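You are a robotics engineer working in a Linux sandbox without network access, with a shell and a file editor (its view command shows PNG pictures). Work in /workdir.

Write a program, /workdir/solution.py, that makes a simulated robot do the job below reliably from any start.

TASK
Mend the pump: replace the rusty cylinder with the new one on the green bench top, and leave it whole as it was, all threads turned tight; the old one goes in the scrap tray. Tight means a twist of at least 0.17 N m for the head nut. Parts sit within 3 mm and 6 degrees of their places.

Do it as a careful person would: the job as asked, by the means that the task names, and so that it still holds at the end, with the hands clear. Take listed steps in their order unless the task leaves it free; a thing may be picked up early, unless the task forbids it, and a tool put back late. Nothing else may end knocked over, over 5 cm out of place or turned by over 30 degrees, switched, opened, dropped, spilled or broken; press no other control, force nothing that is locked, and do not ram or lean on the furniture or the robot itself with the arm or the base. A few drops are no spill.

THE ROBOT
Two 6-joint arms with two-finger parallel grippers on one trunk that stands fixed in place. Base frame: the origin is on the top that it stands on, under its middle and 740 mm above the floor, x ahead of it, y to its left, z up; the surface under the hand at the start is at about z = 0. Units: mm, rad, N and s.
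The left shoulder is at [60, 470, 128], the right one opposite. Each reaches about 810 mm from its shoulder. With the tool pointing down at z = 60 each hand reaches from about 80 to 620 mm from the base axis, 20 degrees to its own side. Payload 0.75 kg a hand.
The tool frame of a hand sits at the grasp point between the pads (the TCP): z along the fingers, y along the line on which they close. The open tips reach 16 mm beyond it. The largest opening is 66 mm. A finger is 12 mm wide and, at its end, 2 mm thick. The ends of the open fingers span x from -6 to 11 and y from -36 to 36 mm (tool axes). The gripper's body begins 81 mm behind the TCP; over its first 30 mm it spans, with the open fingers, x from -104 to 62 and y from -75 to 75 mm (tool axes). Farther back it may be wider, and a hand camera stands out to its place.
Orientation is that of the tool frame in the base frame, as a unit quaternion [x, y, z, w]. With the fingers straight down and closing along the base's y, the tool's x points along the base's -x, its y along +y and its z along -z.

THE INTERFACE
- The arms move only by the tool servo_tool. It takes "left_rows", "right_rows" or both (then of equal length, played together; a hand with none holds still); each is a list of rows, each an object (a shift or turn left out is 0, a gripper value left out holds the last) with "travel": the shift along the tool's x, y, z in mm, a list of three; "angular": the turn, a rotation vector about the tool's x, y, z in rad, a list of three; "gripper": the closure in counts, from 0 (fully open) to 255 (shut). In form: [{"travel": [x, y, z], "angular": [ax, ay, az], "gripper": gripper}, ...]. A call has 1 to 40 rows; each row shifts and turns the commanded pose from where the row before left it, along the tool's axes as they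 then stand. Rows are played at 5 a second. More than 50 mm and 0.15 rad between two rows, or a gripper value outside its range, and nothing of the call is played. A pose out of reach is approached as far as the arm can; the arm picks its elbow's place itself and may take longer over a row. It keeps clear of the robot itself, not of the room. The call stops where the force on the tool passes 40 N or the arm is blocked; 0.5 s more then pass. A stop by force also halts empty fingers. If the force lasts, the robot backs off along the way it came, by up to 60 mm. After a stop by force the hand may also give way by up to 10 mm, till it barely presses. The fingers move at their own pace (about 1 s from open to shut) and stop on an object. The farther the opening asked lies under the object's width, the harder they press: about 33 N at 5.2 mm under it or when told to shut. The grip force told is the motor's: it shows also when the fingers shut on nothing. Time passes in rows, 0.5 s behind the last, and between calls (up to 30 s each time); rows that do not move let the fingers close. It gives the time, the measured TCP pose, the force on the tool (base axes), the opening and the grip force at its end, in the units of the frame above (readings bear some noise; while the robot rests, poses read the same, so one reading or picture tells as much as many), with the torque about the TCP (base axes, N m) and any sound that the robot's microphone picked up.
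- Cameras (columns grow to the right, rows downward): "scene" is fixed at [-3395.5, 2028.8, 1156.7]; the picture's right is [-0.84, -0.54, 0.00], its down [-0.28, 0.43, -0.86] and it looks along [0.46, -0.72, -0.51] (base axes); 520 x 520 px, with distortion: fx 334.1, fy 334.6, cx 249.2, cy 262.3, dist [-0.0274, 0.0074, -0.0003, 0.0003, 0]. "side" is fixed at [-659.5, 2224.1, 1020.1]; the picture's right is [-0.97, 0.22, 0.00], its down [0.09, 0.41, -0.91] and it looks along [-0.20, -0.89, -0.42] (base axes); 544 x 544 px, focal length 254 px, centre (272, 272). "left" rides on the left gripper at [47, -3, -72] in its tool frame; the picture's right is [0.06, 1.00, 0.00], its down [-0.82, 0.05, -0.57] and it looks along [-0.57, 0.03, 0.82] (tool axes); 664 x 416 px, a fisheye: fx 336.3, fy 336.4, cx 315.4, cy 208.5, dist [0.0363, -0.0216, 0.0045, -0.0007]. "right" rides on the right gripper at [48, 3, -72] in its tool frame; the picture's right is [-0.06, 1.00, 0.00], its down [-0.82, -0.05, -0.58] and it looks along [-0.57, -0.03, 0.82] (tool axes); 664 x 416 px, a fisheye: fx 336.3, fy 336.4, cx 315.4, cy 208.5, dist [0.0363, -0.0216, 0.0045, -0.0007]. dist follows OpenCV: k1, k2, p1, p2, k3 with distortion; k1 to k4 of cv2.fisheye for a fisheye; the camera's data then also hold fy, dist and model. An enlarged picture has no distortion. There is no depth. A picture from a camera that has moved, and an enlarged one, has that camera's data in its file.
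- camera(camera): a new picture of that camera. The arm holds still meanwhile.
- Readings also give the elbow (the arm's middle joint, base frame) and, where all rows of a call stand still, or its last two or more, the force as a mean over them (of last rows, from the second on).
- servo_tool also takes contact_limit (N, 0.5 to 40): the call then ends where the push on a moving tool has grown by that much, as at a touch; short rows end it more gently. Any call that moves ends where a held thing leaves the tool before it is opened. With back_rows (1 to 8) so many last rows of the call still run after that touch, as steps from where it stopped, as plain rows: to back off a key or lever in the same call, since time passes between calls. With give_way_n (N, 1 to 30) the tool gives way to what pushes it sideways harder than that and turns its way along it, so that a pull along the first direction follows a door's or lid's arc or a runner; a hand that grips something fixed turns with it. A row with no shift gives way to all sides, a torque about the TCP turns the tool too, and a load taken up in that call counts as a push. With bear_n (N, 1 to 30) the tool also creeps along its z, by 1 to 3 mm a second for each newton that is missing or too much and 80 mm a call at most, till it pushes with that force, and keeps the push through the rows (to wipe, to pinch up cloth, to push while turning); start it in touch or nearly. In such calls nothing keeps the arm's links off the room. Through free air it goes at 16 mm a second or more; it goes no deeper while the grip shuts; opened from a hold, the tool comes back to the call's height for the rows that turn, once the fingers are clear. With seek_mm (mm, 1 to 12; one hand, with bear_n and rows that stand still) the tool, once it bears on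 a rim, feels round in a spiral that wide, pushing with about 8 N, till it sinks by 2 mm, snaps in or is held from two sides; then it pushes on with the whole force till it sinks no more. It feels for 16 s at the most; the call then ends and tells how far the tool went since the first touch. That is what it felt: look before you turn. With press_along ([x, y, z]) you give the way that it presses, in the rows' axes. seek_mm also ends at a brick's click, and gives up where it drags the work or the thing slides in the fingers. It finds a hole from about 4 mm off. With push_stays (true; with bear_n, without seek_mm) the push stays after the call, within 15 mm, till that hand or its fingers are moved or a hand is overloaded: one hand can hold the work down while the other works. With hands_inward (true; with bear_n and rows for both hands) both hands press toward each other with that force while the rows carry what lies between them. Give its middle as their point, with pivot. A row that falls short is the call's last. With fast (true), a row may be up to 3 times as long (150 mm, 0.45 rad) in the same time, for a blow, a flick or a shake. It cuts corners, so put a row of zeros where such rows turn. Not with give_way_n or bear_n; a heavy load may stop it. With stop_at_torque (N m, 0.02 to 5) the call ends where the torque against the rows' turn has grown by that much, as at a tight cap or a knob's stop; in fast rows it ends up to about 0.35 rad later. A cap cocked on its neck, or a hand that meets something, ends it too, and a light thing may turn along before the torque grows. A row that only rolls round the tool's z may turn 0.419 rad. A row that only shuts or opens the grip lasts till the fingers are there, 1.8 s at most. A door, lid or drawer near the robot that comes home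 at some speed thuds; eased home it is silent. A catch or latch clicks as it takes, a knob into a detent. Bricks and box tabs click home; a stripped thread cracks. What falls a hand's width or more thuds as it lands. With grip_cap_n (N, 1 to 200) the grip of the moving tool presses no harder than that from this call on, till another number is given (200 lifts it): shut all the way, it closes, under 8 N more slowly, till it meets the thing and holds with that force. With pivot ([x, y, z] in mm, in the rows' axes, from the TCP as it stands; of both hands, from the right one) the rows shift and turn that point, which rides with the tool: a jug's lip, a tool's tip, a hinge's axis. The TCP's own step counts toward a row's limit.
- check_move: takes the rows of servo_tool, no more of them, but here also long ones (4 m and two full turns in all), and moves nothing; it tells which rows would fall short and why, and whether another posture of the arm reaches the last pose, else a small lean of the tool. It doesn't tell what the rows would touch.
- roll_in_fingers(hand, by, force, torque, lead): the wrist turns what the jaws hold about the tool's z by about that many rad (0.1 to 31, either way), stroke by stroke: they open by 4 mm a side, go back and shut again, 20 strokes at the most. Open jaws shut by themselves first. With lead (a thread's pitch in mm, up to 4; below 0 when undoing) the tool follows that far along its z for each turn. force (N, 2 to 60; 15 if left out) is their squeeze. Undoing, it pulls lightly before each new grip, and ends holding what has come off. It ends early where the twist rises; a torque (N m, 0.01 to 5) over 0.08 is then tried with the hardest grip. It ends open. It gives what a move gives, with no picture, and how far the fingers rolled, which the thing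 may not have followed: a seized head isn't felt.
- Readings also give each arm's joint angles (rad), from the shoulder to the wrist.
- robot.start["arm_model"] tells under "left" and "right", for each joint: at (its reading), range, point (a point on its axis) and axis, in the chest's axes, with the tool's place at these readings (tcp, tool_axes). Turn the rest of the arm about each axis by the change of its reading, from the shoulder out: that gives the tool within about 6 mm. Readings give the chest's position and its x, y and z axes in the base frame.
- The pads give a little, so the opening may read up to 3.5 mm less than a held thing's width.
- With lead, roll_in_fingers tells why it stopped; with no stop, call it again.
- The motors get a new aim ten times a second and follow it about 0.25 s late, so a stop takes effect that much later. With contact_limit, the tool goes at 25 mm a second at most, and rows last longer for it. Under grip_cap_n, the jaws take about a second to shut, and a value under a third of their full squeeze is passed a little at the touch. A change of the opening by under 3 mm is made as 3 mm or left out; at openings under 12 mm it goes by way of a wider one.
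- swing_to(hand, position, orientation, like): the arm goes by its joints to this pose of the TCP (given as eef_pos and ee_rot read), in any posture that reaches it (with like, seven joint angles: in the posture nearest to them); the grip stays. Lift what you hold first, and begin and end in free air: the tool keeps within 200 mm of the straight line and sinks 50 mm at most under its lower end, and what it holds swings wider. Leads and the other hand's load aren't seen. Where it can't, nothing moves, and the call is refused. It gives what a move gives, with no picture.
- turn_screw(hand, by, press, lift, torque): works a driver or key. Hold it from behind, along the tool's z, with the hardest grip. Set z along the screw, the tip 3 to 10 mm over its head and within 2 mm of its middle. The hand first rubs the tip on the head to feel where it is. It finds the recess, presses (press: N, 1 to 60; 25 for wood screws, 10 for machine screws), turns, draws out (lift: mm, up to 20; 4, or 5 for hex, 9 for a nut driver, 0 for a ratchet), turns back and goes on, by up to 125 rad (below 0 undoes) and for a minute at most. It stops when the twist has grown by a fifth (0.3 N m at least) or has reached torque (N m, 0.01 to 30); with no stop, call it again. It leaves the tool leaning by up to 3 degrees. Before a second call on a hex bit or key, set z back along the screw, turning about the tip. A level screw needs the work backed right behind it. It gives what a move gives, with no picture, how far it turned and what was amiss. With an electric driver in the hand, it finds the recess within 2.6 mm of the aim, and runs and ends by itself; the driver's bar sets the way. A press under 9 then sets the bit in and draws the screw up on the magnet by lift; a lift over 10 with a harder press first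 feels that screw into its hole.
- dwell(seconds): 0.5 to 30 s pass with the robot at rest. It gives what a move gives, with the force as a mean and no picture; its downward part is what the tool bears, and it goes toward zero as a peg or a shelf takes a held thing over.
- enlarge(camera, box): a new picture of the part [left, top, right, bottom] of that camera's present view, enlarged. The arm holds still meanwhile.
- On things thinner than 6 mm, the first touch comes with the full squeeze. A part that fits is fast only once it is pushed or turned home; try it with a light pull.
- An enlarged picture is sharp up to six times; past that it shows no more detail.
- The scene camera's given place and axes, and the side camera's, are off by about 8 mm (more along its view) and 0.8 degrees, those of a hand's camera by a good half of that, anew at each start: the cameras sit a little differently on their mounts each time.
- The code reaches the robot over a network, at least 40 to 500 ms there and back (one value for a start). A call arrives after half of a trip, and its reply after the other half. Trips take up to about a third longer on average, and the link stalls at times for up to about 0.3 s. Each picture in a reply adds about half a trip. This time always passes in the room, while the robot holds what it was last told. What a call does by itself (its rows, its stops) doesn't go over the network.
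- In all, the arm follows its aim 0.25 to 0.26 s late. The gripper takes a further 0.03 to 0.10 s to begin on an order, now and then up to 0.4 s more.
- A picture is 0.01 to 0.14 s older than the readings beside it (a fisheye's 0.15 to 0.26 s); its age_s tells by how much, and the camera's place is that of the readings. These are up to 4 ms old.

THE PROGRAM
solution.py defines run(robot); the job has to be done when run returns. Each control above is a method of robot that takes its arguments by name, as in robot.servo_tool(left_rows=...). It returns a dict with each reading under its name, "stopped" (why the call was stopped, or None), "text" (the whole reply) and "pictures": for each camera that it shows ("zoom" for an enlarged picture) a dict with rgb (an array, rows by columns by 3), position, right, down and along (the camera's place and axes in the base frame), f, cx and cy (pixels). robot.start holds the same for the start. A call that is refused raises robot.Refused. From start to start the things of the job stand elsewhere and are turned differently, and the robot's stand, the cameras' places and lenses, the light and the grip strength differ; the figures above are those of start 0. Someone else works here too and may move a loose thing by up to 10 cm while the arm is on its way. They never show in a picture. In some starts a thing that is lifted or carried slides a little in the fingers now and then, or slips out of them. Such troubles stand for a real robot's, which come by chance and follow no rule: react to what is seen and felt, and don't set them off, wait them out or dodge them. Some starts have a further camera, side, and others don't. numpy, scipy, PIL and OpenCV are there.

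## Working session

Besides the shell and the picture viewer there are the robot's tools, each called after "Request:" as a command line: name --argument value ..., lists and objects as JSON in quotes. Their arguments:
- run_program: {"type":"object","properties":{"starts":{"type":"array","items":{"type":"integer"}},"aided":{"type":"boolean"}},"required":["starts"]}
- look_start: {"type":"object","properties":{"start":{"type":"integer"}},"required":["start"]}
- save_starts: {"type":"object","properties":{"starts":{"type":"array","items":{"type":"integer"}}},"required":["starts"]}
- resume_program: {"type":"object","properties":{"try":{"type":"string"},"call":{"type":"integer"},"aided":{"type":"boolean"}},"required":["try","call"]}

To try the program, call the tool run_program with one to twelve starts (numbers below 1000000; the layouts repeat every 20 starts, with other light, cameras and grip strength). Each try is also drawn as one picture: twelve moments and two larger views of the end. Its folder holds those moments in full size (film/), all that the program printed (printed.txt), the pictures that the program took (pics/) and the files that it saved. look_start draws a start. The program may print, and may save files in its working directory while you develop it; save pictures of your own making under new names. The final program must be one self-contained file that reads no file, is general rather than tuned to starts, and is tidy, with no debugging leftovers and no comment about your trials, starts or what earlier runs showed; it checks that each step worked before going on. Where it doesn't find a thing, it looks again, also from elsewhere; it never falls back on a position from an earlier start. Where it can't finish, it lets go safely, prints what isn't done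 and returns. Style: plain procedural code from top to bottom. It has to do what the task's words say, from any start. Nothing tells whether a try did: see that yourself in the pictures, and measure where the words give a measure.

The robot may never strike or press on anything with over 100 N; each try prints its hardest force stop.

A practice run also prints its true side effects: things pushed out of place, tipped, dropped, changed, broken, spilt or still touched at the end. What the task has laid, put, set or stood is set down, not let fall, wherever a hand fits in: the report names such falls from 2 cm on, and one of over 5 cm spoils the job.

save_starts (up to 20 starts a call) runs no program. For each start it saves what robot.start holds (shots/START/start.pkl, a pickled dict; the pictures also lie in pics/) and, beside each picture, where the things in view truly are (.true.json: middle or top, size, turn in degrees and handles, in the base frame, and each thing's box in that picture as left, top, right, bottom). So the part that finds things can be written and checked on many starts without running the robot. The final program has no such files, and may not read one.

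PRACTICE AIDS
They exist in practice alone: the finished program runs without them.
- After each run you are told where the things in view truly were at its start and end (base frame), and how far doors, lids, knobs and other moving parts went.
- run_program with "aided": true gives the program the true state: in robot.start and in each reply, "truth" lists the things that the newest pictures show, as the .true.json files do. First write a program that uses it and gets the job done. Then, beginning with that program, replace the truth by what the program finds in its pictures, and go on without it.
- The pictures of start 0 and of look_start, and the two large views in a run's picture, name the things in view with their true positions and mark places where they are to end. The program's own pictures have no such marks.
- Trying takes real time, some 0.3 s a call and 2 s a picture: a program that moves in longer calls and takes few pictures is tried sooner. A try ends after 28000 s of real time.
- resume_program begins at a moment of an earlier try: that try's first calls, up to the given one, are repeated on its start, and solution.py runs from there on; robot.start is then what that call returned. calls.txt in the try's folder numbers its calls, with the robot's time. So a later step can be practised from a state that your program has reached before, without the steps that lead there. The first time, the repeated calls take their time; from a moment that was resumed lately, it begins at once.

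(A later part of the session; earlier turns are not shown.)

```bash
cd /workdir; cat src/g_handle.py
```

```text
# ---------------------------------------------------------------- handling parts

PAD_X = 3.5


def pinch(shape, lean=0):
    """The tool's usual pose on a part, in the part's axes; a nut lies on the axis of the wrist."""
    return hand_at((0, 0, shape["pinch"]), 0, lean) @ pose_of((0 if shape["kind"] == "nut" else -PAD_X, 0, -TIP))


def ajar(width):
    return min(width + 14, 66)


def backed(tool, distance):
    return tool @ pose_of((0, 0, -distance))


def retreat(arm, tool, distance):
    """A pose backed along the tool, but raised instead as far as that would lead into the wall or the unknown."""
    poses = np.array([shifted(backed(tool, distance - rise), z=rise) for rise in np.linspace(0, distance, 9)])
    balls = balls_of(arm)
    free = (free_at(arm, carry(poses, balls[:, :3])) - balls[:, 3]).min(1)
    return [*poses[free > min(free[-1], 0)], poses[-1]][0]


def with_load(arm, pose):
    return pose @ inv(arm["grip"])


def unsettle(arm):
    arm["aim doubt"] = np.maximum(arm["aim doubt"], 0.008)


def approach(arm, shape, hold):
    """The way from where the hand is to a hold on a part."""
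    tool = shape["pose"] @ hold
    return [*route(arm, tool_pose(arm), retreat(arm, tool, 80), hand_balls(66)), tool]


def close_in(arm, shape, hold, width):
    """Bring the open fingers round a part, looking on the way whether it is still there."""
    stand_by(arm["other"])
    for distance, pace in ((80, 35), (28, 14)):
        travel(arm, retreat(arm, shape["pose"] @ hold, distance), pace, ajar(width))
        look(arm) if shape["state"] == "fixed" else confirm(arm, shape)
    target = shape["pose"] @ hold
    move(arm, backed(target, 24), backed(target, 4), pace=8)
    settle(arm, backed(target, 4))
    move(arm, target, pace=3, free=target[2, 3] > 50)
    say("close in", shape["kind"], mm(gap(target, tool_pose(arm))))  # DEV


def grab(arm, shape, hold, width):
    """Shut the fingers on a part, and see that they stop at its width."""
    set_fingers(arm, 0)
    say("grab", shape["kind"], arm["opening"])  # DEV
    if abs(arm["opening"] - width) > (1.3 if shape["kind"] == "gasket" else 2.8):
        set_fingers(arm, ajar(width))
        lose(shape)
        raise Setback(f"the {shape['kind']} is not gripped")
    grip = inv(tool_pose(arm)) @ shape["pose"]
    grip[1, 3] -= (grip @ hold @ (PAD_X, 0, TIP, 1))[1]
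    arm["load"], arm["grip"], arm["held at"], shape["state"] = shape, grip, arm["opening"], "held"
    unsettle(arm)


def lift_off(arm):
    """Raise the held part straight up until it is clear of the studs or the bench."""
    tool, bottom = tool_pose(arm), lowest(arm["load"], tool_pose(arm) @ arm["grip"])
    move(arm, shifted(tool, z=6), pace=2.5)
    if bottom > CYLINDER_Z - 10:
        move(arm, shifted(tool, z=max(STUD_TOP + 12 - bottom, 12)), pace=6)
    else:
        move(arm, retreat(arm, shifted(tool, z=6), 24 + 100 * (1 + tool[2, 2])), pace=6)
    check_grip(arm)


def pick_up(arm, shape, hold, width=None):
    close_in(arm, shape, hold, width or shape["width"])
    grab(arm, shape, hold, width or shape["width"])
    lift_off(arm)


def press_to(arm, pose, beyond, pace=2.5):
    """Lower the load to a pose and aim a little beyond; gives by how much it stays short."""
    target = with_load(arm, pose)
    move(arm, shifted(target, z=-beyond), pace=pace, free=False)
    say("   press", mm(gap(target, tool_pose(arm))), slack(arm))  # DEV
    return (tool_pose(arm) @ arm["grip"])[2, 3] - pose[2, 3]


def let_go(arm):
    """Stop pressing and open the fingers."""
    move(arm, tool_pose(arm), free=False)
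    load, arm["load"] = arm["load"], None
    load["pose"], load["state"] = tool_pose(arm) @ arm["grip"], "loose"
    set_fingers(arm, arm["opening"] + 16)
    unsettle(arm)


def draw_back(arm, distance=70):
    move(arm, backed(tool_pose(arm), 30), backed(tool_pose(arm), distance), pace=12)


def free_places(arm, shape, hold, lying=np.eye(4), user=None):
    """Poses on the bench for a part that is to lie so, the best first: near, with room, and in the user's reach."""
    lying = shifted(lying, *-middle_of(shape, lying)[:2], -lowest(shape, lying))
    radius = norm(carry(lying, shape["corners"])[:, :2], axis=1).max()
    places = arm["bench"]["places"]
    distance, room = from_shoulder(user or arm, places), room_at(arm, places + (0, 0, 5)) - radius
    forearm = places - outwards(user or arm, places) * np.linspace(0.15, 1 - 170 / distance, 10)[..., None]
    good = (np.abs(distance - 390) < 170) & (room > 6) & (free_at(arm, forearm).min(0) > 30)
    places, room, distance = places[good], room[good], distance[good]
    start = shape["pose"] @ hold
    below = np.min([gap_to(other, np.linspace(start[:3, 3] * (1, 1, 0), places, 6) + (0, 0, 3)).min(0)
                    for other in present(arm["scene"], shape, arm["scene"]["body"])], 0)
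    costs = norm((places - start[:3, 3])[:, :2], axis=1) + 0.7 * (radius + 15 - below).clip(0)
    costs += (arm["bench"]["edge"] + 170 - places[:, 0]).clip(0) + 2 * (distance - 480).clip(0)
    options = []
    for turn in ROUND[::2]:
        poses = np.tile(turn @ lying, (len(places), 1, 1))
        poses[:, :3, 3] += places
        spare = spare_reach(arm, shifted(poses @ hold, z=50))
        least = np.min([room, spare, room_for(arm, hand_balls(66), poses @ hold, shape)], 0)
        swing = abs(heading(arm, poses[0] @ hold) - heading(arm, start)) if len(poses) else 0
        options += zip((costs + 0.4 * (35 - least).clip(0) ** 2 + 15 * swing)[least > 6], poses[least > 6])
    return [pose for _, pose in sorted(options, key=lambda option: option[0])]


def deliverable(arm, shape, hold, pose):
    """Whether the hand can carry a part from where it is to a pose."""
    start, end = backed(shape["pose"] @ hold, 30), pose @ hold
    if joints_for(arm, end, arm["zero"]) is None or room_for(arm, hand_balls(66), [backed(end, 70)], shape) < 0:
        return False
    way = route(arm, start, shifted(end, z=35), balls_with(shape, inv(hold), 66), shape)
    return reachable(arm, [*route(arm, tool_pose(arm), start, hand_balls(66)), *way, end, backed(end, 70), end])


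def first_deliverable(arm, shape, hold, poses):
    thinned = poses[:12] + poses[12:120:3] + poses[120::30]
    return next((pose for pose in thinned if deliverable(arm, shape, hold, pose)), None)


def set_down(arm, pose):
    """Lower the held part from above a pose until it rests there, and leave it."""
    load = arm["load"]
    check_grip(arm)
    move(arm, with_load(arm, shifted(pose, z=7)), pace=6)
    for depth in (2, 5, 8, 12):
        if press_to(arm, pose, depth) + depth > 1.5:
            break
    let_go(arm)
    draw_back(arm)
    if load["tumbled"]:
        come_to_rest(load, np.pi if load["kind"] == "pipe" and lowest(load) > CYLINDER_Z else 0.3)
    confirm(arm, load)


def bring_over(arm, pose, height=35):
    travel(arm, with_load(arm, shifted(pose, z=height)), pace=25)


def put_on(arm, seat, entry, beyond=3, watch=None):
    """Lower the held part onto its seat; its origin is at the height entry when it meets what guides it."""
    load, above = arm["load"], shifted(seat, z=entry - seat[2, 3])
    for _ in range(4):
        for height in (20, 5):
            move(arm, with_load(arm, shifted(above, z=height)), pace=6)
            check_grip(arm, watch and watch())
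        settle(arm, with_load(arm, shifted(above, z=4)), 0.4)
        say("  above", mm(gap(with_load(arm, shifted(above, z=4)), tool_pose(arm))))  # DEV
        press_to(arm, shifted(above, z=-4), 1, pace=1.5)
        check_grip(arm, watch and watch())
        if load["pose"][2, 3] < entry - 1.5 and tilt_of(load["pose"]) < 0.04:
            for push in (beyond, beyond + 5):
                if press_to(arm, seat, push, pace=3) < 2.5:
                    return
        move(arm, shifted(tool_pose(arm), z=max(entry + 8 - (tool_pose(arm) @ arm["grip"])[2, 3], 5)), pace=5)
    raise Setback(f"the {load['kind']} does not go on")


def leave_seated(arm):
    """Let go of a part on its seat, and look that it stays there."""
    load = arm["load"]
    let_go(arm)
    draw_back(arm)
    load["pose"] = upright(load["seat"][:3, 3], yaw_of(load["pose"]))
    confirm(arm, load)
    truth(LAST[0], load)  # DEV
    if not seated(load):
        raise Setback(f"the {load['kind']} does not sit right")


def face(arm, shape):
    """Of an upright part's like poses take one in which the hand gets at it; gives whether there is one."""
    poses, hold, balls = shape["pose"] @ shape["twins"], pinch(shape), hand_balls(ajar(shape["width"]))
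    rooms = np.min([room_for(arm, balls, backed(poses @ hold, distance), shape) for distance in (0, 25, 50)], 0)
    for index in np.argsort(-4 * shape["twins"][:, 0, 0] - rooms.clip(max=12)):
        if not shape["tumbled"] and rooms[index] > 2:
            if reachable(arm, approach(arm, {**shape, "pose": poses[index]}, hold)):
                shape["pose"] = poses[index]
                return True
    return False


# ---------------------------------------------------------------- parts that lie badly

LEANS = span(np.pi, np.pi / 24)[1:]


def holds_on(arm, shape):
    """The holds on a part that leave the hand room, in its axes: tool poses, widths, and what speaks against each."""
    spins = shape["twins"]
    if shape["kind"] == "pipe":
        spins = np.array([pose_of(turn=(spin, 0, 0)) @ turn for spin in LEANS[::2] for turn in TWOFOLD])
    lines = [(spin, shape["width"], 0) for spin in spins]
    if "thickness" in shape:
        lines += [(pose_of(turn=(side * np.pi / 2, 0, 0)), shape["thickness"], 10) for side in (-1, 1)]
    if "ends" in shape:
        at, width = shape["ends"]
        lines += [(turn @ upright((at, 0, 0), side * np.pi / 2), width, 8) for turn in TWOFOLD for side in (-1, 1)]
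    steps = grid(span(shape["corners"][:, 0].max() // 40 * 30, 30), 0, (-1, 2, 5, 8, 12), 0, LEANS, 0)
    ways = np.array([hand_at((x, 0, 0), 0, lean) @ pose_of((-PAD_X, 0, depth - TIP))
                     for x, _, depth, _, lean, _ in steps])
    alone, found = {**shape, "pose": np.eye(4)}, []
    for turn, width, dislike in lines:
        holds, balls = shifted(turn @ ways, z=shape["middle"]), hand_balls(ajar(width))
        tools = shape["pose"] @ holds
        good = (tools[:, 2, 2] < -0.45) & (np.abs(tools[:, 2, 1]) < 0.72) & (headroom(balls, tools) > -1)
        good[good] = gap_to(alone, carry(holds[good], hand_balls(width + 5)[:, :3])).min(1, initial=9) > 0
        if good.any():
            tools = tools[good]
            room = np.min([room_for(arm, balls, backed(tools, distance), shape) for distance in (0, 25, 50)], 0)
            costs = dislike + 0.2 * np.abs(steps[good, 0]) - 0.8 * steps[good, 2] - room.clip(max=12)
            costs += 15 * np.abs(tools[:, 2, 1]) + 20 * (1 + tools[:, 2, 2])
            found += [(hold, width, cost) for hold, cost in zip(holds[good][room > 1], costs[room > 1])]
    return found


def set_right(arms, shape, up, places):
    """Take a part however it lies and set it down, with its axis up as near to plumb as a hand can turn it.

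    The function places gives the poses to choose from for an arm, a hold and a way to lie. Gives whether it was done.
    """
    found = holds_on(arms[0], shape)
    if not found:
        return False
    for arm in arms:
        stand_by(arm)
    holds, widths, costs = map(np.array, zip(*found))
    tools = np.array([pose_of(turn=(roll, 0, 0)) @ hand_at((0, 0, 0), 0, lean)
                      for roll in (0, -0.75, 0.75) for lean in LEANS[(LEANS > -0.8) & (LEANS < 1.6)]])
    lying = tools @ inv(holds)[:, None]
    plumb = lying[..., 2, :3] @ up
    either = "reversible" in shape or not up[2]
    room = np.array([headroom(hand_balls(ajar(width)), tools) - lowest(shape, poses)
                     for width, poses in zip(widths, lying)])
    costs = costs[:, None] + 70 * np.arccos((np.abs(plumb) if either else plumb).clip(-1, 1))
    costs += 40 * np.abs(tools[:, 2, 1]) + 20 * (1 + tools[:, 2, 2]) - room.clip(max=4) + DICE.uniform(0, 3, room.shape)
    gets_at, failed = {}, np.zeros((2, *room.shape))
    for hold, tool in np.argwhere(room > -0.5)[np.argsort(costs[room > -0.5])]:
        for index, arm in enumerate(arms):
            if failed[index, :, tool].sum() > 1 or failed[index, hold].sum() > 3 or failed.sum() > 40 or arm["load"]:
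                continue
            if (index, hold) not in gets_at:
                gets_at[index, hold] = (joints_for(arm, shape["pose"] @ holds[hold], arm["zero"]) is not None
                                        and reachable(arm, approach(arm, shape, holds[hold])))
            if gets_at[index, hold]:
                place = first_deliverable(arm, shape, holds[hold], places(arm, holds[hold], lying[hold, tool]))
                failed[index, hold, tool] = 1
                if place is not None:
                    say("set right", shape["kind"], arm["name"], "width", widths[hold], "pick", np.degrees(tilt_of(shape["pose"] @ holds[hold])).round() - 180, "set", np.degrees(tilt_of(tools[tool])).round() - 180, "tilt", np.degrees(tilt_of(shape["pose"])).round(), "to", np.degrees(tilt_of(place)).round(), place[:3, 3].round(), "fails", failed.sum() - 1)  # DEV
                    pick_up(arm, shape, holds[hold], widths[hold])
                    if shape["tumbled"] and place[2, 3] < CYLINDER_Z:
                        place = place @ holds[hold] @ arm["grip"]
                        place = shifted(place, z=-lowest(shape, place))
                    bring_over(arm, place)
                    set_down(arm, place)
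                    stand_by(arm)
                    return True
    return False


def rearrange(user, shape):
    """Let either hand bring a part to a free place on the bench, and as near to upright as it can, for the user."""
    up = np.eye(3)[1 if shape["kind"] == "pipe" else 2]
    for next_user in (user, None) if shape["tumbled"] else (user,):
        if set_right((user, user["other"]), shape, up,
                     lambda arm, hold, lying: free_places(arm, shape, hold, lying, next_user)):
            return
    lose(shape)
    raise Setback(f"the {shape['kind']} lies where no hand gets at it")


def uncover(arm, shape):
    """Put aside what has fallen on a part."""
    for other in present(arm["scene"], shape):
        points = outline({**other, "tumbled": True}, np.array([0, 0, 1e4]))[:, :3]
        under = min(gap_to(shape, points - (0, 0, depth)).min() for depth in (0, 2, 4)) < -1
        if under and "width" in other and other["state"] == "loose" and middle_of(other)[2] > middle_of(shape)[2] + 2:
            rearrange(arm, other)


def make_ready(arm, shape):
    """See that a hand can take a part by its usual hold."""
    for _ in range(4):
        if shape["state"] == "fixed" or shape.get("screwed"):
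            return
        uncover(arm, shape)
        if face(arm, shape):
            return
        rearrange(arm, shape)
    raise Setback(f"the {shape['kind']} does not come to lie right")
```

```bash
cd /workdir; cat src/h_steps.py
```

```text
# ---------------------------------------------------------------- nuts

STROKE = 3.8
SNUG, TIGHT = 0.08, 0.27


def rolls(angle):
    """Rows that turn the wrist alone, anticlockwise seen from above."""
    count = int(abs(angle) / 0.41) + 1
    return [{"angular": [0, 0, -angle / count]}] * count


def turn_wrist(arm, rows, **options):
    """Play rows that only roll and grip."""
    arm["aim"] = arm["aim"] - np.eye(6)[5] * sum(row["angular"][2] for row in rows if "angular" in row)
    send(arm, rows, **options)


def rolls_to(arm, yaw):
    return rolls(yaw - heading(arm, tool_pose(arm)))


def first_yaw(arm):
    """Where an undoing stroke begins; the strokes keep the hand's bracket away from the trunk."""
    return -STROKE / 2 - 0.37 * arm["side"]


def on_stud(arm, nut, height):
    """A nut's pose so high over its seat, turned so that the camera sees the pump."""
    return upright(nut["seat"][:3, 3] + (0, 0, height), -arm["side"] * np.pi / 2)


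def centre_on(arm, nut):
    """Set the open fingers round a nut on its stud."""
    target = nut["pose"] @ pinch(nut)
    turn_wrist(arm, rolls_to(arm, heading(arm, target)))
    move(arm, target, pace=5)
    look(arm)
    truth(LAST[0], nut)  # DEV
    settle(arm, target)


def unscrew(arm, nut):
    """Turn a nut off its stud, and end holding it above."""
    nut["pose"], nut["state"] = upright(nut["pose"][:3, 3], first_yaw(arm)), "fixed"
    close_in(arm, nut, pinch(nut), nut["width"])
    nut["state"], loose = "loose", counts(nut["width"] + 10)
    for strokes in (11, 3, 3):
        for _ in range(strokes):
            turn_wrist(arm, [{"gripper": 255}, *rolls(STROKE), {}, {"gripper": loose}, *rolls(-STROKE)])
        nut["pose"] = on_stud(arm, nut, THREAD)
        centre_on(arm, nut)
        grab(arm, nut, pinch(nut), nut["width"])
        held = tool_pose(arm)
        move(arm, shifted(held, z=5), pace=2, free=False)
        say("  pull", mm(gap(held, tool_pose(arm))), slack(arm))  # DEV
        if tool_pose(arm)[2, 3] > held[2, 3] + 2.5:
            nut["screwed"] = False
            lift_off(arm)
            return
        let_go(arm)
        move(arm, on_stud(arm, nut, THREAD / 2) @ pinch(nut), pace=5)
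        turn_wrist(arm, rolls_to(arm, first_yaw(arm)))
    raise Setback("a nut does not come off")


def start_nut(arm, nut):
    """Set the held nut on its stud and run it down to about a turn above its seat."""
    bring_over(arm, on_stud(arm, nut, STUD_TOP - NUT_Z), 20)
    put_on(arm, on_stud(arm, nut, THREAD), STUD_TOP, 1)
    let_go(arm)
    nut["screwed"], nut["twists"], loose = True, [], counts(nut["width"] + 10)
    for stroke in range(10):
        if stroke % 3 == 0:
            nut["pose"] = on_stud(arm, nut, THREAD - PITCH * (stroke + 0.5) * STROKE / (2 * np.pi))
            centre_on(arm, nut)
        if stroke < 9:
            turn_wrist(arm, [*rolls_to(arm, first_yaw(arm) + STROKE), {"gripper": 255}])
            turn_wrist(arm, [*rolls(-STROKE), {}, {"gripper": loose}], stop_at_torque=0.2)


def twist(arm):
    """The torque with which the work resists a clockwise turn of the wrist."""
    name, reply = arm["name"], arm["reply"]
    return -Rotation.from_quat(reply[name + "_ee_rot"]).as_matrix()[:, 2] @ reply[name + "_ft_torque"]


def drawn_down(arm, nut):
    """Look from two sides whether a nut is down on the cover."""
    pictures, nut["pose"] = [], on_stud(arm, nut, 0)
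    draw_back(arm, 45)
    for yaw in (0.9, 2.2):
        turn_wrist(arm, [*rolls_to(arm, -arm["side"] * yaw), {}, {}])
        pictures.append(look(arm))
    return spot(pictures, arm["scene"], nut) and seated(nut)


def tighten(arm, nut, goal):
    """Turn a nut on in small steps until the twist is so much over that of free running, and look that it is down."""
    twists, rise, snug = nut["twists"], 0, bool(nut["twists"])
    for _ in range(5):
        turn_wrist(arm, rolls_to(arm, first_yaw(arm) + STROKE))
        set_fingers(arm, 0)
        while rise < goal and heading(arm, tool_pose(arm)) > first_yaw(arm):
            turn_wrist(arm, rolls(-0.07 if snug or rise > 0.16 else -0.15 if rise > 0.07 else -0.3))
            twists.append(twist(arm))
            rise = np.mean(twists[-2:]) - min(np.median(twists[:9]), 0.1)
        say("tighten", np.round(twists, 2), arm["opening"])  # DEV
        set_fingers(arm, nut["width"] + 16)
        if rise >= goal:
            break
    if rise < goal or not drawn_down(arm, nut):
        nut["pose"] = on_stud(arm, nut, 0)
        raise Setback("a nut does not draw down")


# ---------------------------------------------------------------- the steps

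PIPE_LEAN = 0.25


def fetch(arm, shape):
    """Pick a part up by its usual hold."""
    make_ready(arm, shape)
    if shape.get("screwed"):
        unscrew(arm, shape)
    else:
        pick_up(arm, shape, pinch(shape))


def on_pump(shape):
    return shape["state"] != "riding" and carry(shape["pose"], shape["corners"])[:, 2].max() > CYLINDER_Z + 5


def put_aside(arm, shape):
    if shape.get("screwed"):
        shape["pose"] = on_stud(arm, shape, 0)
    make_ready(arm, shape)
    if on_pump(shape):
        place = first_deliverable(arm, shape, pinch(shape), free_places(arm, shape, pinch(shape)))
        if place is None:
            raise Trouble(f"there is no free place for the {shape['kind']}")
        fetch(arm, shape)
        bring_over(arm, place)
        set_down(arm, place)


def pipe_rests(side, lying):
    """The poses of the pipe with its bar across the nuts of a head."""
    return [shifted(turn @ lying, *((0, side * HEAD_Y, NUT_Z + NUT_H + 5) - (turn @ lying)[:3, 3])) for turn in TWOFOLD]


def park_pipe(near, far):
    """Pull the pipe out of both ports, or take it from where it has fallen, and hang it on the good head's nuts."""
    pipe, side = far["scene"]["pipe"], far["side"]
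    rest = pipe_rests(side, np.eye(4))[0]
    for _ in range(4):
        miss = np.abs(pipe["pose"][:3, 3] - rest[:3, 3])
        if not pipe["tumbled"] and (miss < (20, 10, 4)).all() and abs(pipe["pose"][1, 0]) < 0.3:
            return
        if seated(pipe):
            pipe["pose"] = upright(pipe["pose"][:3, 3], -side * np.pi / 2)
            pick_up(far, pipe, pinch(pipe, PIPE_LEAN))
            move(far, shifted(tool_pose(far), y=side * 50, z=10))
            bring_over(far, rest, 12)
            set_down(far, rest)
        elif not set_right((far, near), pipe, np.eye(3)[2], lambda arm, hold, lying: pipe_rests(side, lying)):
            rearrange(far, pipe)
    raise Setback("the pipe does not come to hang")


def strip_head(near, far):
    """Put the parts above the rusty cylinder on the bench."""
    scene, side = near["scene"], near["side"]
    nuts = [("nut", side, end) for end in (-1, 1)]
    for name in nuts + [(kind, side) for kind in ("cover", "gasket", "valve", "plate")]:
        if on_pump(scene[name]):
            put_aside(near, scene[name])


def scrap_cylinder(near, far):
    """Take the rusty cylinder off its piston and stand it in the tray."""
    old, tray = near["scene"]["cylinder", near["side"]], near["scene"]["tray"]
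    if (np.abs(carry(inv(tray["pose"]), middle_of(old))) < (35, 25, 36)).all():
        return
    make_ready(near, old)
    poses = upright((*tray["pose"][:2, 3], 4)) @ ROUND
    rooms = room_for(near, hand_balls(66), poses @ pinch(old), old)
    order = np.argsort([abs(heading(near, pose)) - room for pose, room in zip(poses, rooms.clip(max=20))])
    place = first_deliverable(near, old, pinch(old), list(poses[order]))
    if place is None:
        raise Trouble("the tray is out of reach")
    fetch(near, old)
    bring_over(near, place, 90)
    confirm(near, tray)
    set_down(near, upright((*tray["pose"][:2, 3], 4), yaw_of(place)))


def cylinder_way(arm, seat):
    """A cylinder comes down beside the studs and passes between them, with the fingers above their tops."""
    beside = shifted(seat, y=arm["side"] * 75)
    return [shifted(beside, z=STUD_TOP + 20 - CYLINDER_Z), shifted(beside, z=68), shifted(seat, z=68)]


def plan_cylinder(arms, new):
    """Choose the hand, its lean and its yaws with which the new cylinder gets from the bench onto the piston."""
    options = []
    for arm in () if new["tumbled"] else arms:
        for lean in (0, 0.2, 0.35, 0.5, 0.6):
            hold = pinch(new, lean)
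            seat = upright(new["seat"][:3, 3], -arm["side"] * 0.6 * (lean > 0))
            way = [pose @ hold for pose in (*cylinder_way(arm, seat), seat)]
            if any(joints_for(arm, pose, arm["joints"]) is None for pose in way):
                continue
            poses = upright(new["pose"][:3, 3]) @ ROUND
            rooms = room_for(arm, hand_balls(66), poses @ hold, new)
            for index in np.argsort([5 * abs(heading(arm, pose) + arm["side"]) for pose in poses] - rooms.clip(max=35)):
                start = shifted(poses[index] @ hold, z=30)
                if rooms[index] > 0 and joints_for(arm, start, arm["joints"]) is not None and reachable(arm, [
                        *approach(arm, {**new, "pose": poses[index]}, hold),
                        *route(arm, start, way[0], balls_with(new, inv(hold), 66), new), *way[1:]]):
                    merit = min(rooms[index], 20) - 30 * lean + 5 * (arm is arms[0])
                    options.append((merit, arm, hold, poses[index], seat))
                    say("  option", arm["name"], lean, round(rooms[index]), round(np.degrees(yaw_of(poses[index]))))  # DEV
                    break
    return max(options, key=lambda option: option[0])[1:] if options else None


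def fit_cylinder(near, far):
    """Bring the new cylinder onto the piston."""
    new = near["scene"]["new"]
    if seated(new):
        return
    uncover(near, new)
    plan = plan_cylinder((near, far), new)
    if plan is None:
        rearrange(near, new)
        raise Setback("the new cylinder had to be stood elsewhere")
    arm, hold, new["pose"], seat = plan
    pick_up(arm, new, hold)
    first, *way = cylinder_way(arm, seat)
    bring_over(arm, first, 0)
    for pose in way:
        check_grip(arm)
        move(arm, with_load(arm, pose), pace=12)
    put_on(arm, seat, PISTON_TOP - 1)
    leave_seated(arm)
    move(arm, shifted(tool_pose(arm), y=arm["side"] * 50, z=60))


def build_head(near, far):
    """Put the valve plate, the valve, the gasket and the cover back."""
    entries = {"plate": STUD_TOP - 1, "valve": PLATE_Z + 4, "gasket": STUD_TOP - 1, "cover": STUD_TOP - 5}
    for kind, entry in entries.items():
        shape = near["scene"][kind, near["side"]]
        if shape["state"] != "riding" and not seated(shape):
            fetch(near, shape)
            bring_over(near, upright((*shape["seat"][:2, 3], entry)), 20)
            put_on(near, shape["seat"], entry)
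            leave_seated(near)
        if kind in ("cover", "gasket") and shape["state"] == "loose":
            shape["state"] = "fixed"


def fit_nuts(near, far):
    """Bring both nuts down on the cover before either is made tight."""
    for end, goal in ((-1, SNUG), (1, TIGHT), (-1, TIGHT)):
        nut = near["scene"]["nut", near["side"], end]
        reached = nut.get("reached", 0)
        if reached < goal:
            nut["reached"] = 0
            if reached:
                close_in(near, nut, pinch(nut), nut["width"])
            else:
                fetch(near, nut)
                start_nut(near, nut)
            tighten(near, nut, goal)
            nut["reached"] = goal


def watch_pipe(arm):
    """Two pictures of the ports from either side of the pump."""
    side, pictures = arm["side"], []
    views = [hand_at((-90, side * 200, 300), -side * 1.15, 0.55), hand_at((110, side * 200, 300), -side * 2.1, 0.5)]
    for view in sorted(views, key=lambda view: norm(gap(tool_pose(arm), view)[:3])):
        if norm(gap(tool_pose(arm), view)[:3]) > 20:
            move(arm, *between(arm, tool_pose(arm), view), pace=45)
        pictures.append(look(arm))
    return pictures


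def fit_pipe(near, far):
    """One hand brings the pipe over the ports while the other watches its legs."""
    scene, side = far["scene"], far["side"]
    pipe = scene["pipe"]
    ports = np.array([scene["gasket", end]["pose"][:2, 3] for end in (side, -side)])
    seat = upright((*ports.mean(0), PIPE_Z), np.arctan2(*(ports[1] - ports[0])[::-1]))
    if seated(pipe):
        return
    park_pipe(near, far)
    pipe["pose"] = max(pipe["pose"] @ TWOFOLD, key=lambda pose: pose[0, 0])
    pick_up(far, pipe, pinch(pipe, PIPE_LEAN))
    high = shifted(seat, z=STUD_TOP + 22 + LEG - PIPE_Z)
    bring_over(far, shifted(high, y=side * 50), 0)
    move(far, with_load(far, high))
    put_on(far, seat, PORT_TOP + LEG, 12, lambda: watch_pipe(near))
    let_go(far)
    draw_back(far)
    pipe["pose"] = seat
    if not (spot(watch_pipe(near), scene, pipe) and seated(pipe)):
        lose(pipe)
        raise Setback("the pipe does not sit right")


# ---------------------------------------------------------------- the job

def withdraw(arm):
    """Take a hand out of whatever it was at."""
    tool = tool_pose(arm)
    if tool[2, 3] < 280 and min(room_for(arm, balls_of(arm), [tool]), headroom(balls_of(arm), tool)) < 20:
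        if arm["load"]:
            lift_off(arm)
        else:
            set_fingers(arm, min(arm["opening"] + 14, 66))
            follow(arm, joint_path(arm, [retreat(arm, tool, 50)], 12) or [arm["joints"]] * 2)
    stand_by(arm)


def lay_down(arm):
    """Put down what a hand holds, as level as it can be without a new grip."""
    load, hold = arm["load"], inv(arm["grip"])
    check_grip(arm)
    if load["kind"] == "pipe" and not load["tumbled"]:
        places = pipe_rests(-rusty_side(arm["scene"]), np.eye(4))
    else:
        places = free_places(arm, load, hold, hand_at((0, 0, 0)) @ arm["grip"] if load["tumbled"] else np.eye(4))
    place = first_deliverable(arm, load, hold, places)
    if place is None:
        raise Trouble(f"there is no free place for the {load['kind']}")
    bring_over(arm, place)
    set_down(arm, place)


def find_again(arms, shape):
    """Search for a lost thing; a gasket or a valve may be hidden by the part that fell with it."""
    scene, point = arms[0]["scene"], middle_of(shape)
    mate = scene.get(({"gasket": "cover", "valve": "plate"}.get(shape["kind"]), arms[0]["side"]))
    if shape["kind"] == "valve":
        with_mate = in_pocket(look_around(arms, middle_of(shape, mate["pose"]), (230, 300), 3), scene, shape, mate)
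    else:
        with_mate = shape["kind"] == "gasket" and seated(mate)
    if with_mate:
        shape.update(pose=mate["pose"], state="loose", tumbled=mate["tumbled"])
    elif not hunt(arms, shape, point):
        covered = mate and (shape["kind"] == "gasket" or mate["tumbled"])
        if covered:
            point = middle_of(mate)
            rearrange(arms[0], mate)
        if not (covered and hunt(arms, shape, point)):
            hunt_everywhere(arms, shape)
    together = mate and norm(middle_of(shape) - middle_of(shape, mate["pose"])) < 2
    if together and not (shape["tumbled"] or mate["tumbled"]):
        stack(*((shape, mate) if shape["kind"] == "gasket" else (mate, shape)))
    if shape["kind"] == "nut":
        shape["screwed"] = on_pump(shape) and norm((shape["pose"] - shape["seat"])[:2, 3]) < 3


def recover(arms):
    """Get both hands clear, put what they hold where nothing lost may lie, and find all that is lost."""
    things = sorted(arms[0]["scene"].values(), key=lambda shape: shape["kind"] in ("gasket", "valve"))
    for arm in arms:
        withdraw(arm)
    for arm in arms:
        if arm["load"]:
            for shape in things:
                if shape["state"] == "lost":
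                    hunt(arms, shape, middle_of(shape))
            stand_by(arm["other"])
            lay_down(arm)
    for shape in things:
        if shape["state"] == "lost":
            find_again(arms, shape)
    for arm in arms:
        stand_by(arm)


def persist(step, arms):
    """Do a step, and after each setback take it up again from how things then are.

    The step is given the arm near the rusty head and then the far one.
    """
    arms = sorted(arms, key=lambda arm: arm["side"] != rusty_side(arm["scene"]))
    for attempt in range(10):
        try:
            if attempt:
                recover(arms)
            return step(*arms)
        except Setback as setback:
            print(f"Setback: {setback}.")
            say("SETBACK", step.__name__, setback)  # DEV
            checkpoint(f"call{DEV['calls']}", arms)  # DEV
    raise Trouble("there were too many setbacks")


def take_stock(*arms):
    """Find the pump, its rusty head, the tray and the new cylinder."""
    scene, views = arms[0]["scene"], []
    for arm in arms:
        stand_by(arm)
    for arm in arms:
        views.append(survey(arm))
        map_bench(arm, views[-1], [scene["body"]])
    set_origin(arms[0])  # DEV
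    old = scene["cylinder", max((-1, 1), key=lambda side: rustiness(scene, views[0] + views[1], side))]
    old["warm"] = True
    for name, shape in (("tray", tray_shape(np.eye(4))), ("new", {**cylinder_shape(old["seat"]), "mirrors": True})):
        scene[name], shape["state"] = shape, "lost"
        if not any(see_standing(scene, pictures, shape) for pictures in (views[0] + views[1], *views)):
            hunt_everywhere(arms, shape)
        map_bench(arms[0], [], [shape])


def new_arms(robot):
    scene = whole_pump()
    bench = {"bare": np.zeros(CELLS.shape[:2], bool), "free": np.zeros(CELLS.shape[:2]), "wall": np.inf}
    arms = [new_arm(robot, name, scene, bench) for name in ("left", "right")]
    arms[0]["other"], arms[1]["other"] = arms[::-1]
    DEV["arms"] = arms  # DEV
    return arms


def clear_hand(arm):
    """Take a hand away from the work; what it still holds goes to a free place, or else down until it touches."""
    for attempt in range(3):
        try:
            withdraw(arm)
            if arm["load"] and attempt == 0:
                lay_down(arm)
            elif arm["load"]:
                rows = rows_through(arm, joint_path(arm, [shifted(tool_pose(arm), z=-300)], 10) or [])
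                note_readings(arm, arm["robot"].servo_tool(**{arm["name"] + "_rows": rows[:40]}, contact_limit=12))
                arm["aim"] = arm["joints"]
                let_go(arm)
            return withdraw(arm)
        except Exception as error:
            print(f"The {arm['name']} hand is not yet clear: {error}.")


def run(robot):
    arms = new_arms(robot)
    steps = [take_stock, park_pipe, strip_head, scrap_cylinder, fit_cylinder, build_head, fit_nuts, fit_pipe]
    try:
        while steps:
            persist(steps[0], arms)
            checkpoint(steps[0].__name__, arms)  # DEV
            del steps[0]
        print("The pump is mended.")
    except Exception as error:
        say(traceback.format_exc())  # DEV
        print(f"Stopped: {error}. Not done: " + ", ".join(step.__name__.replace("_", " ") for step in steps) + ".")
    for arm in arms:
        clear_hand(arm)
```

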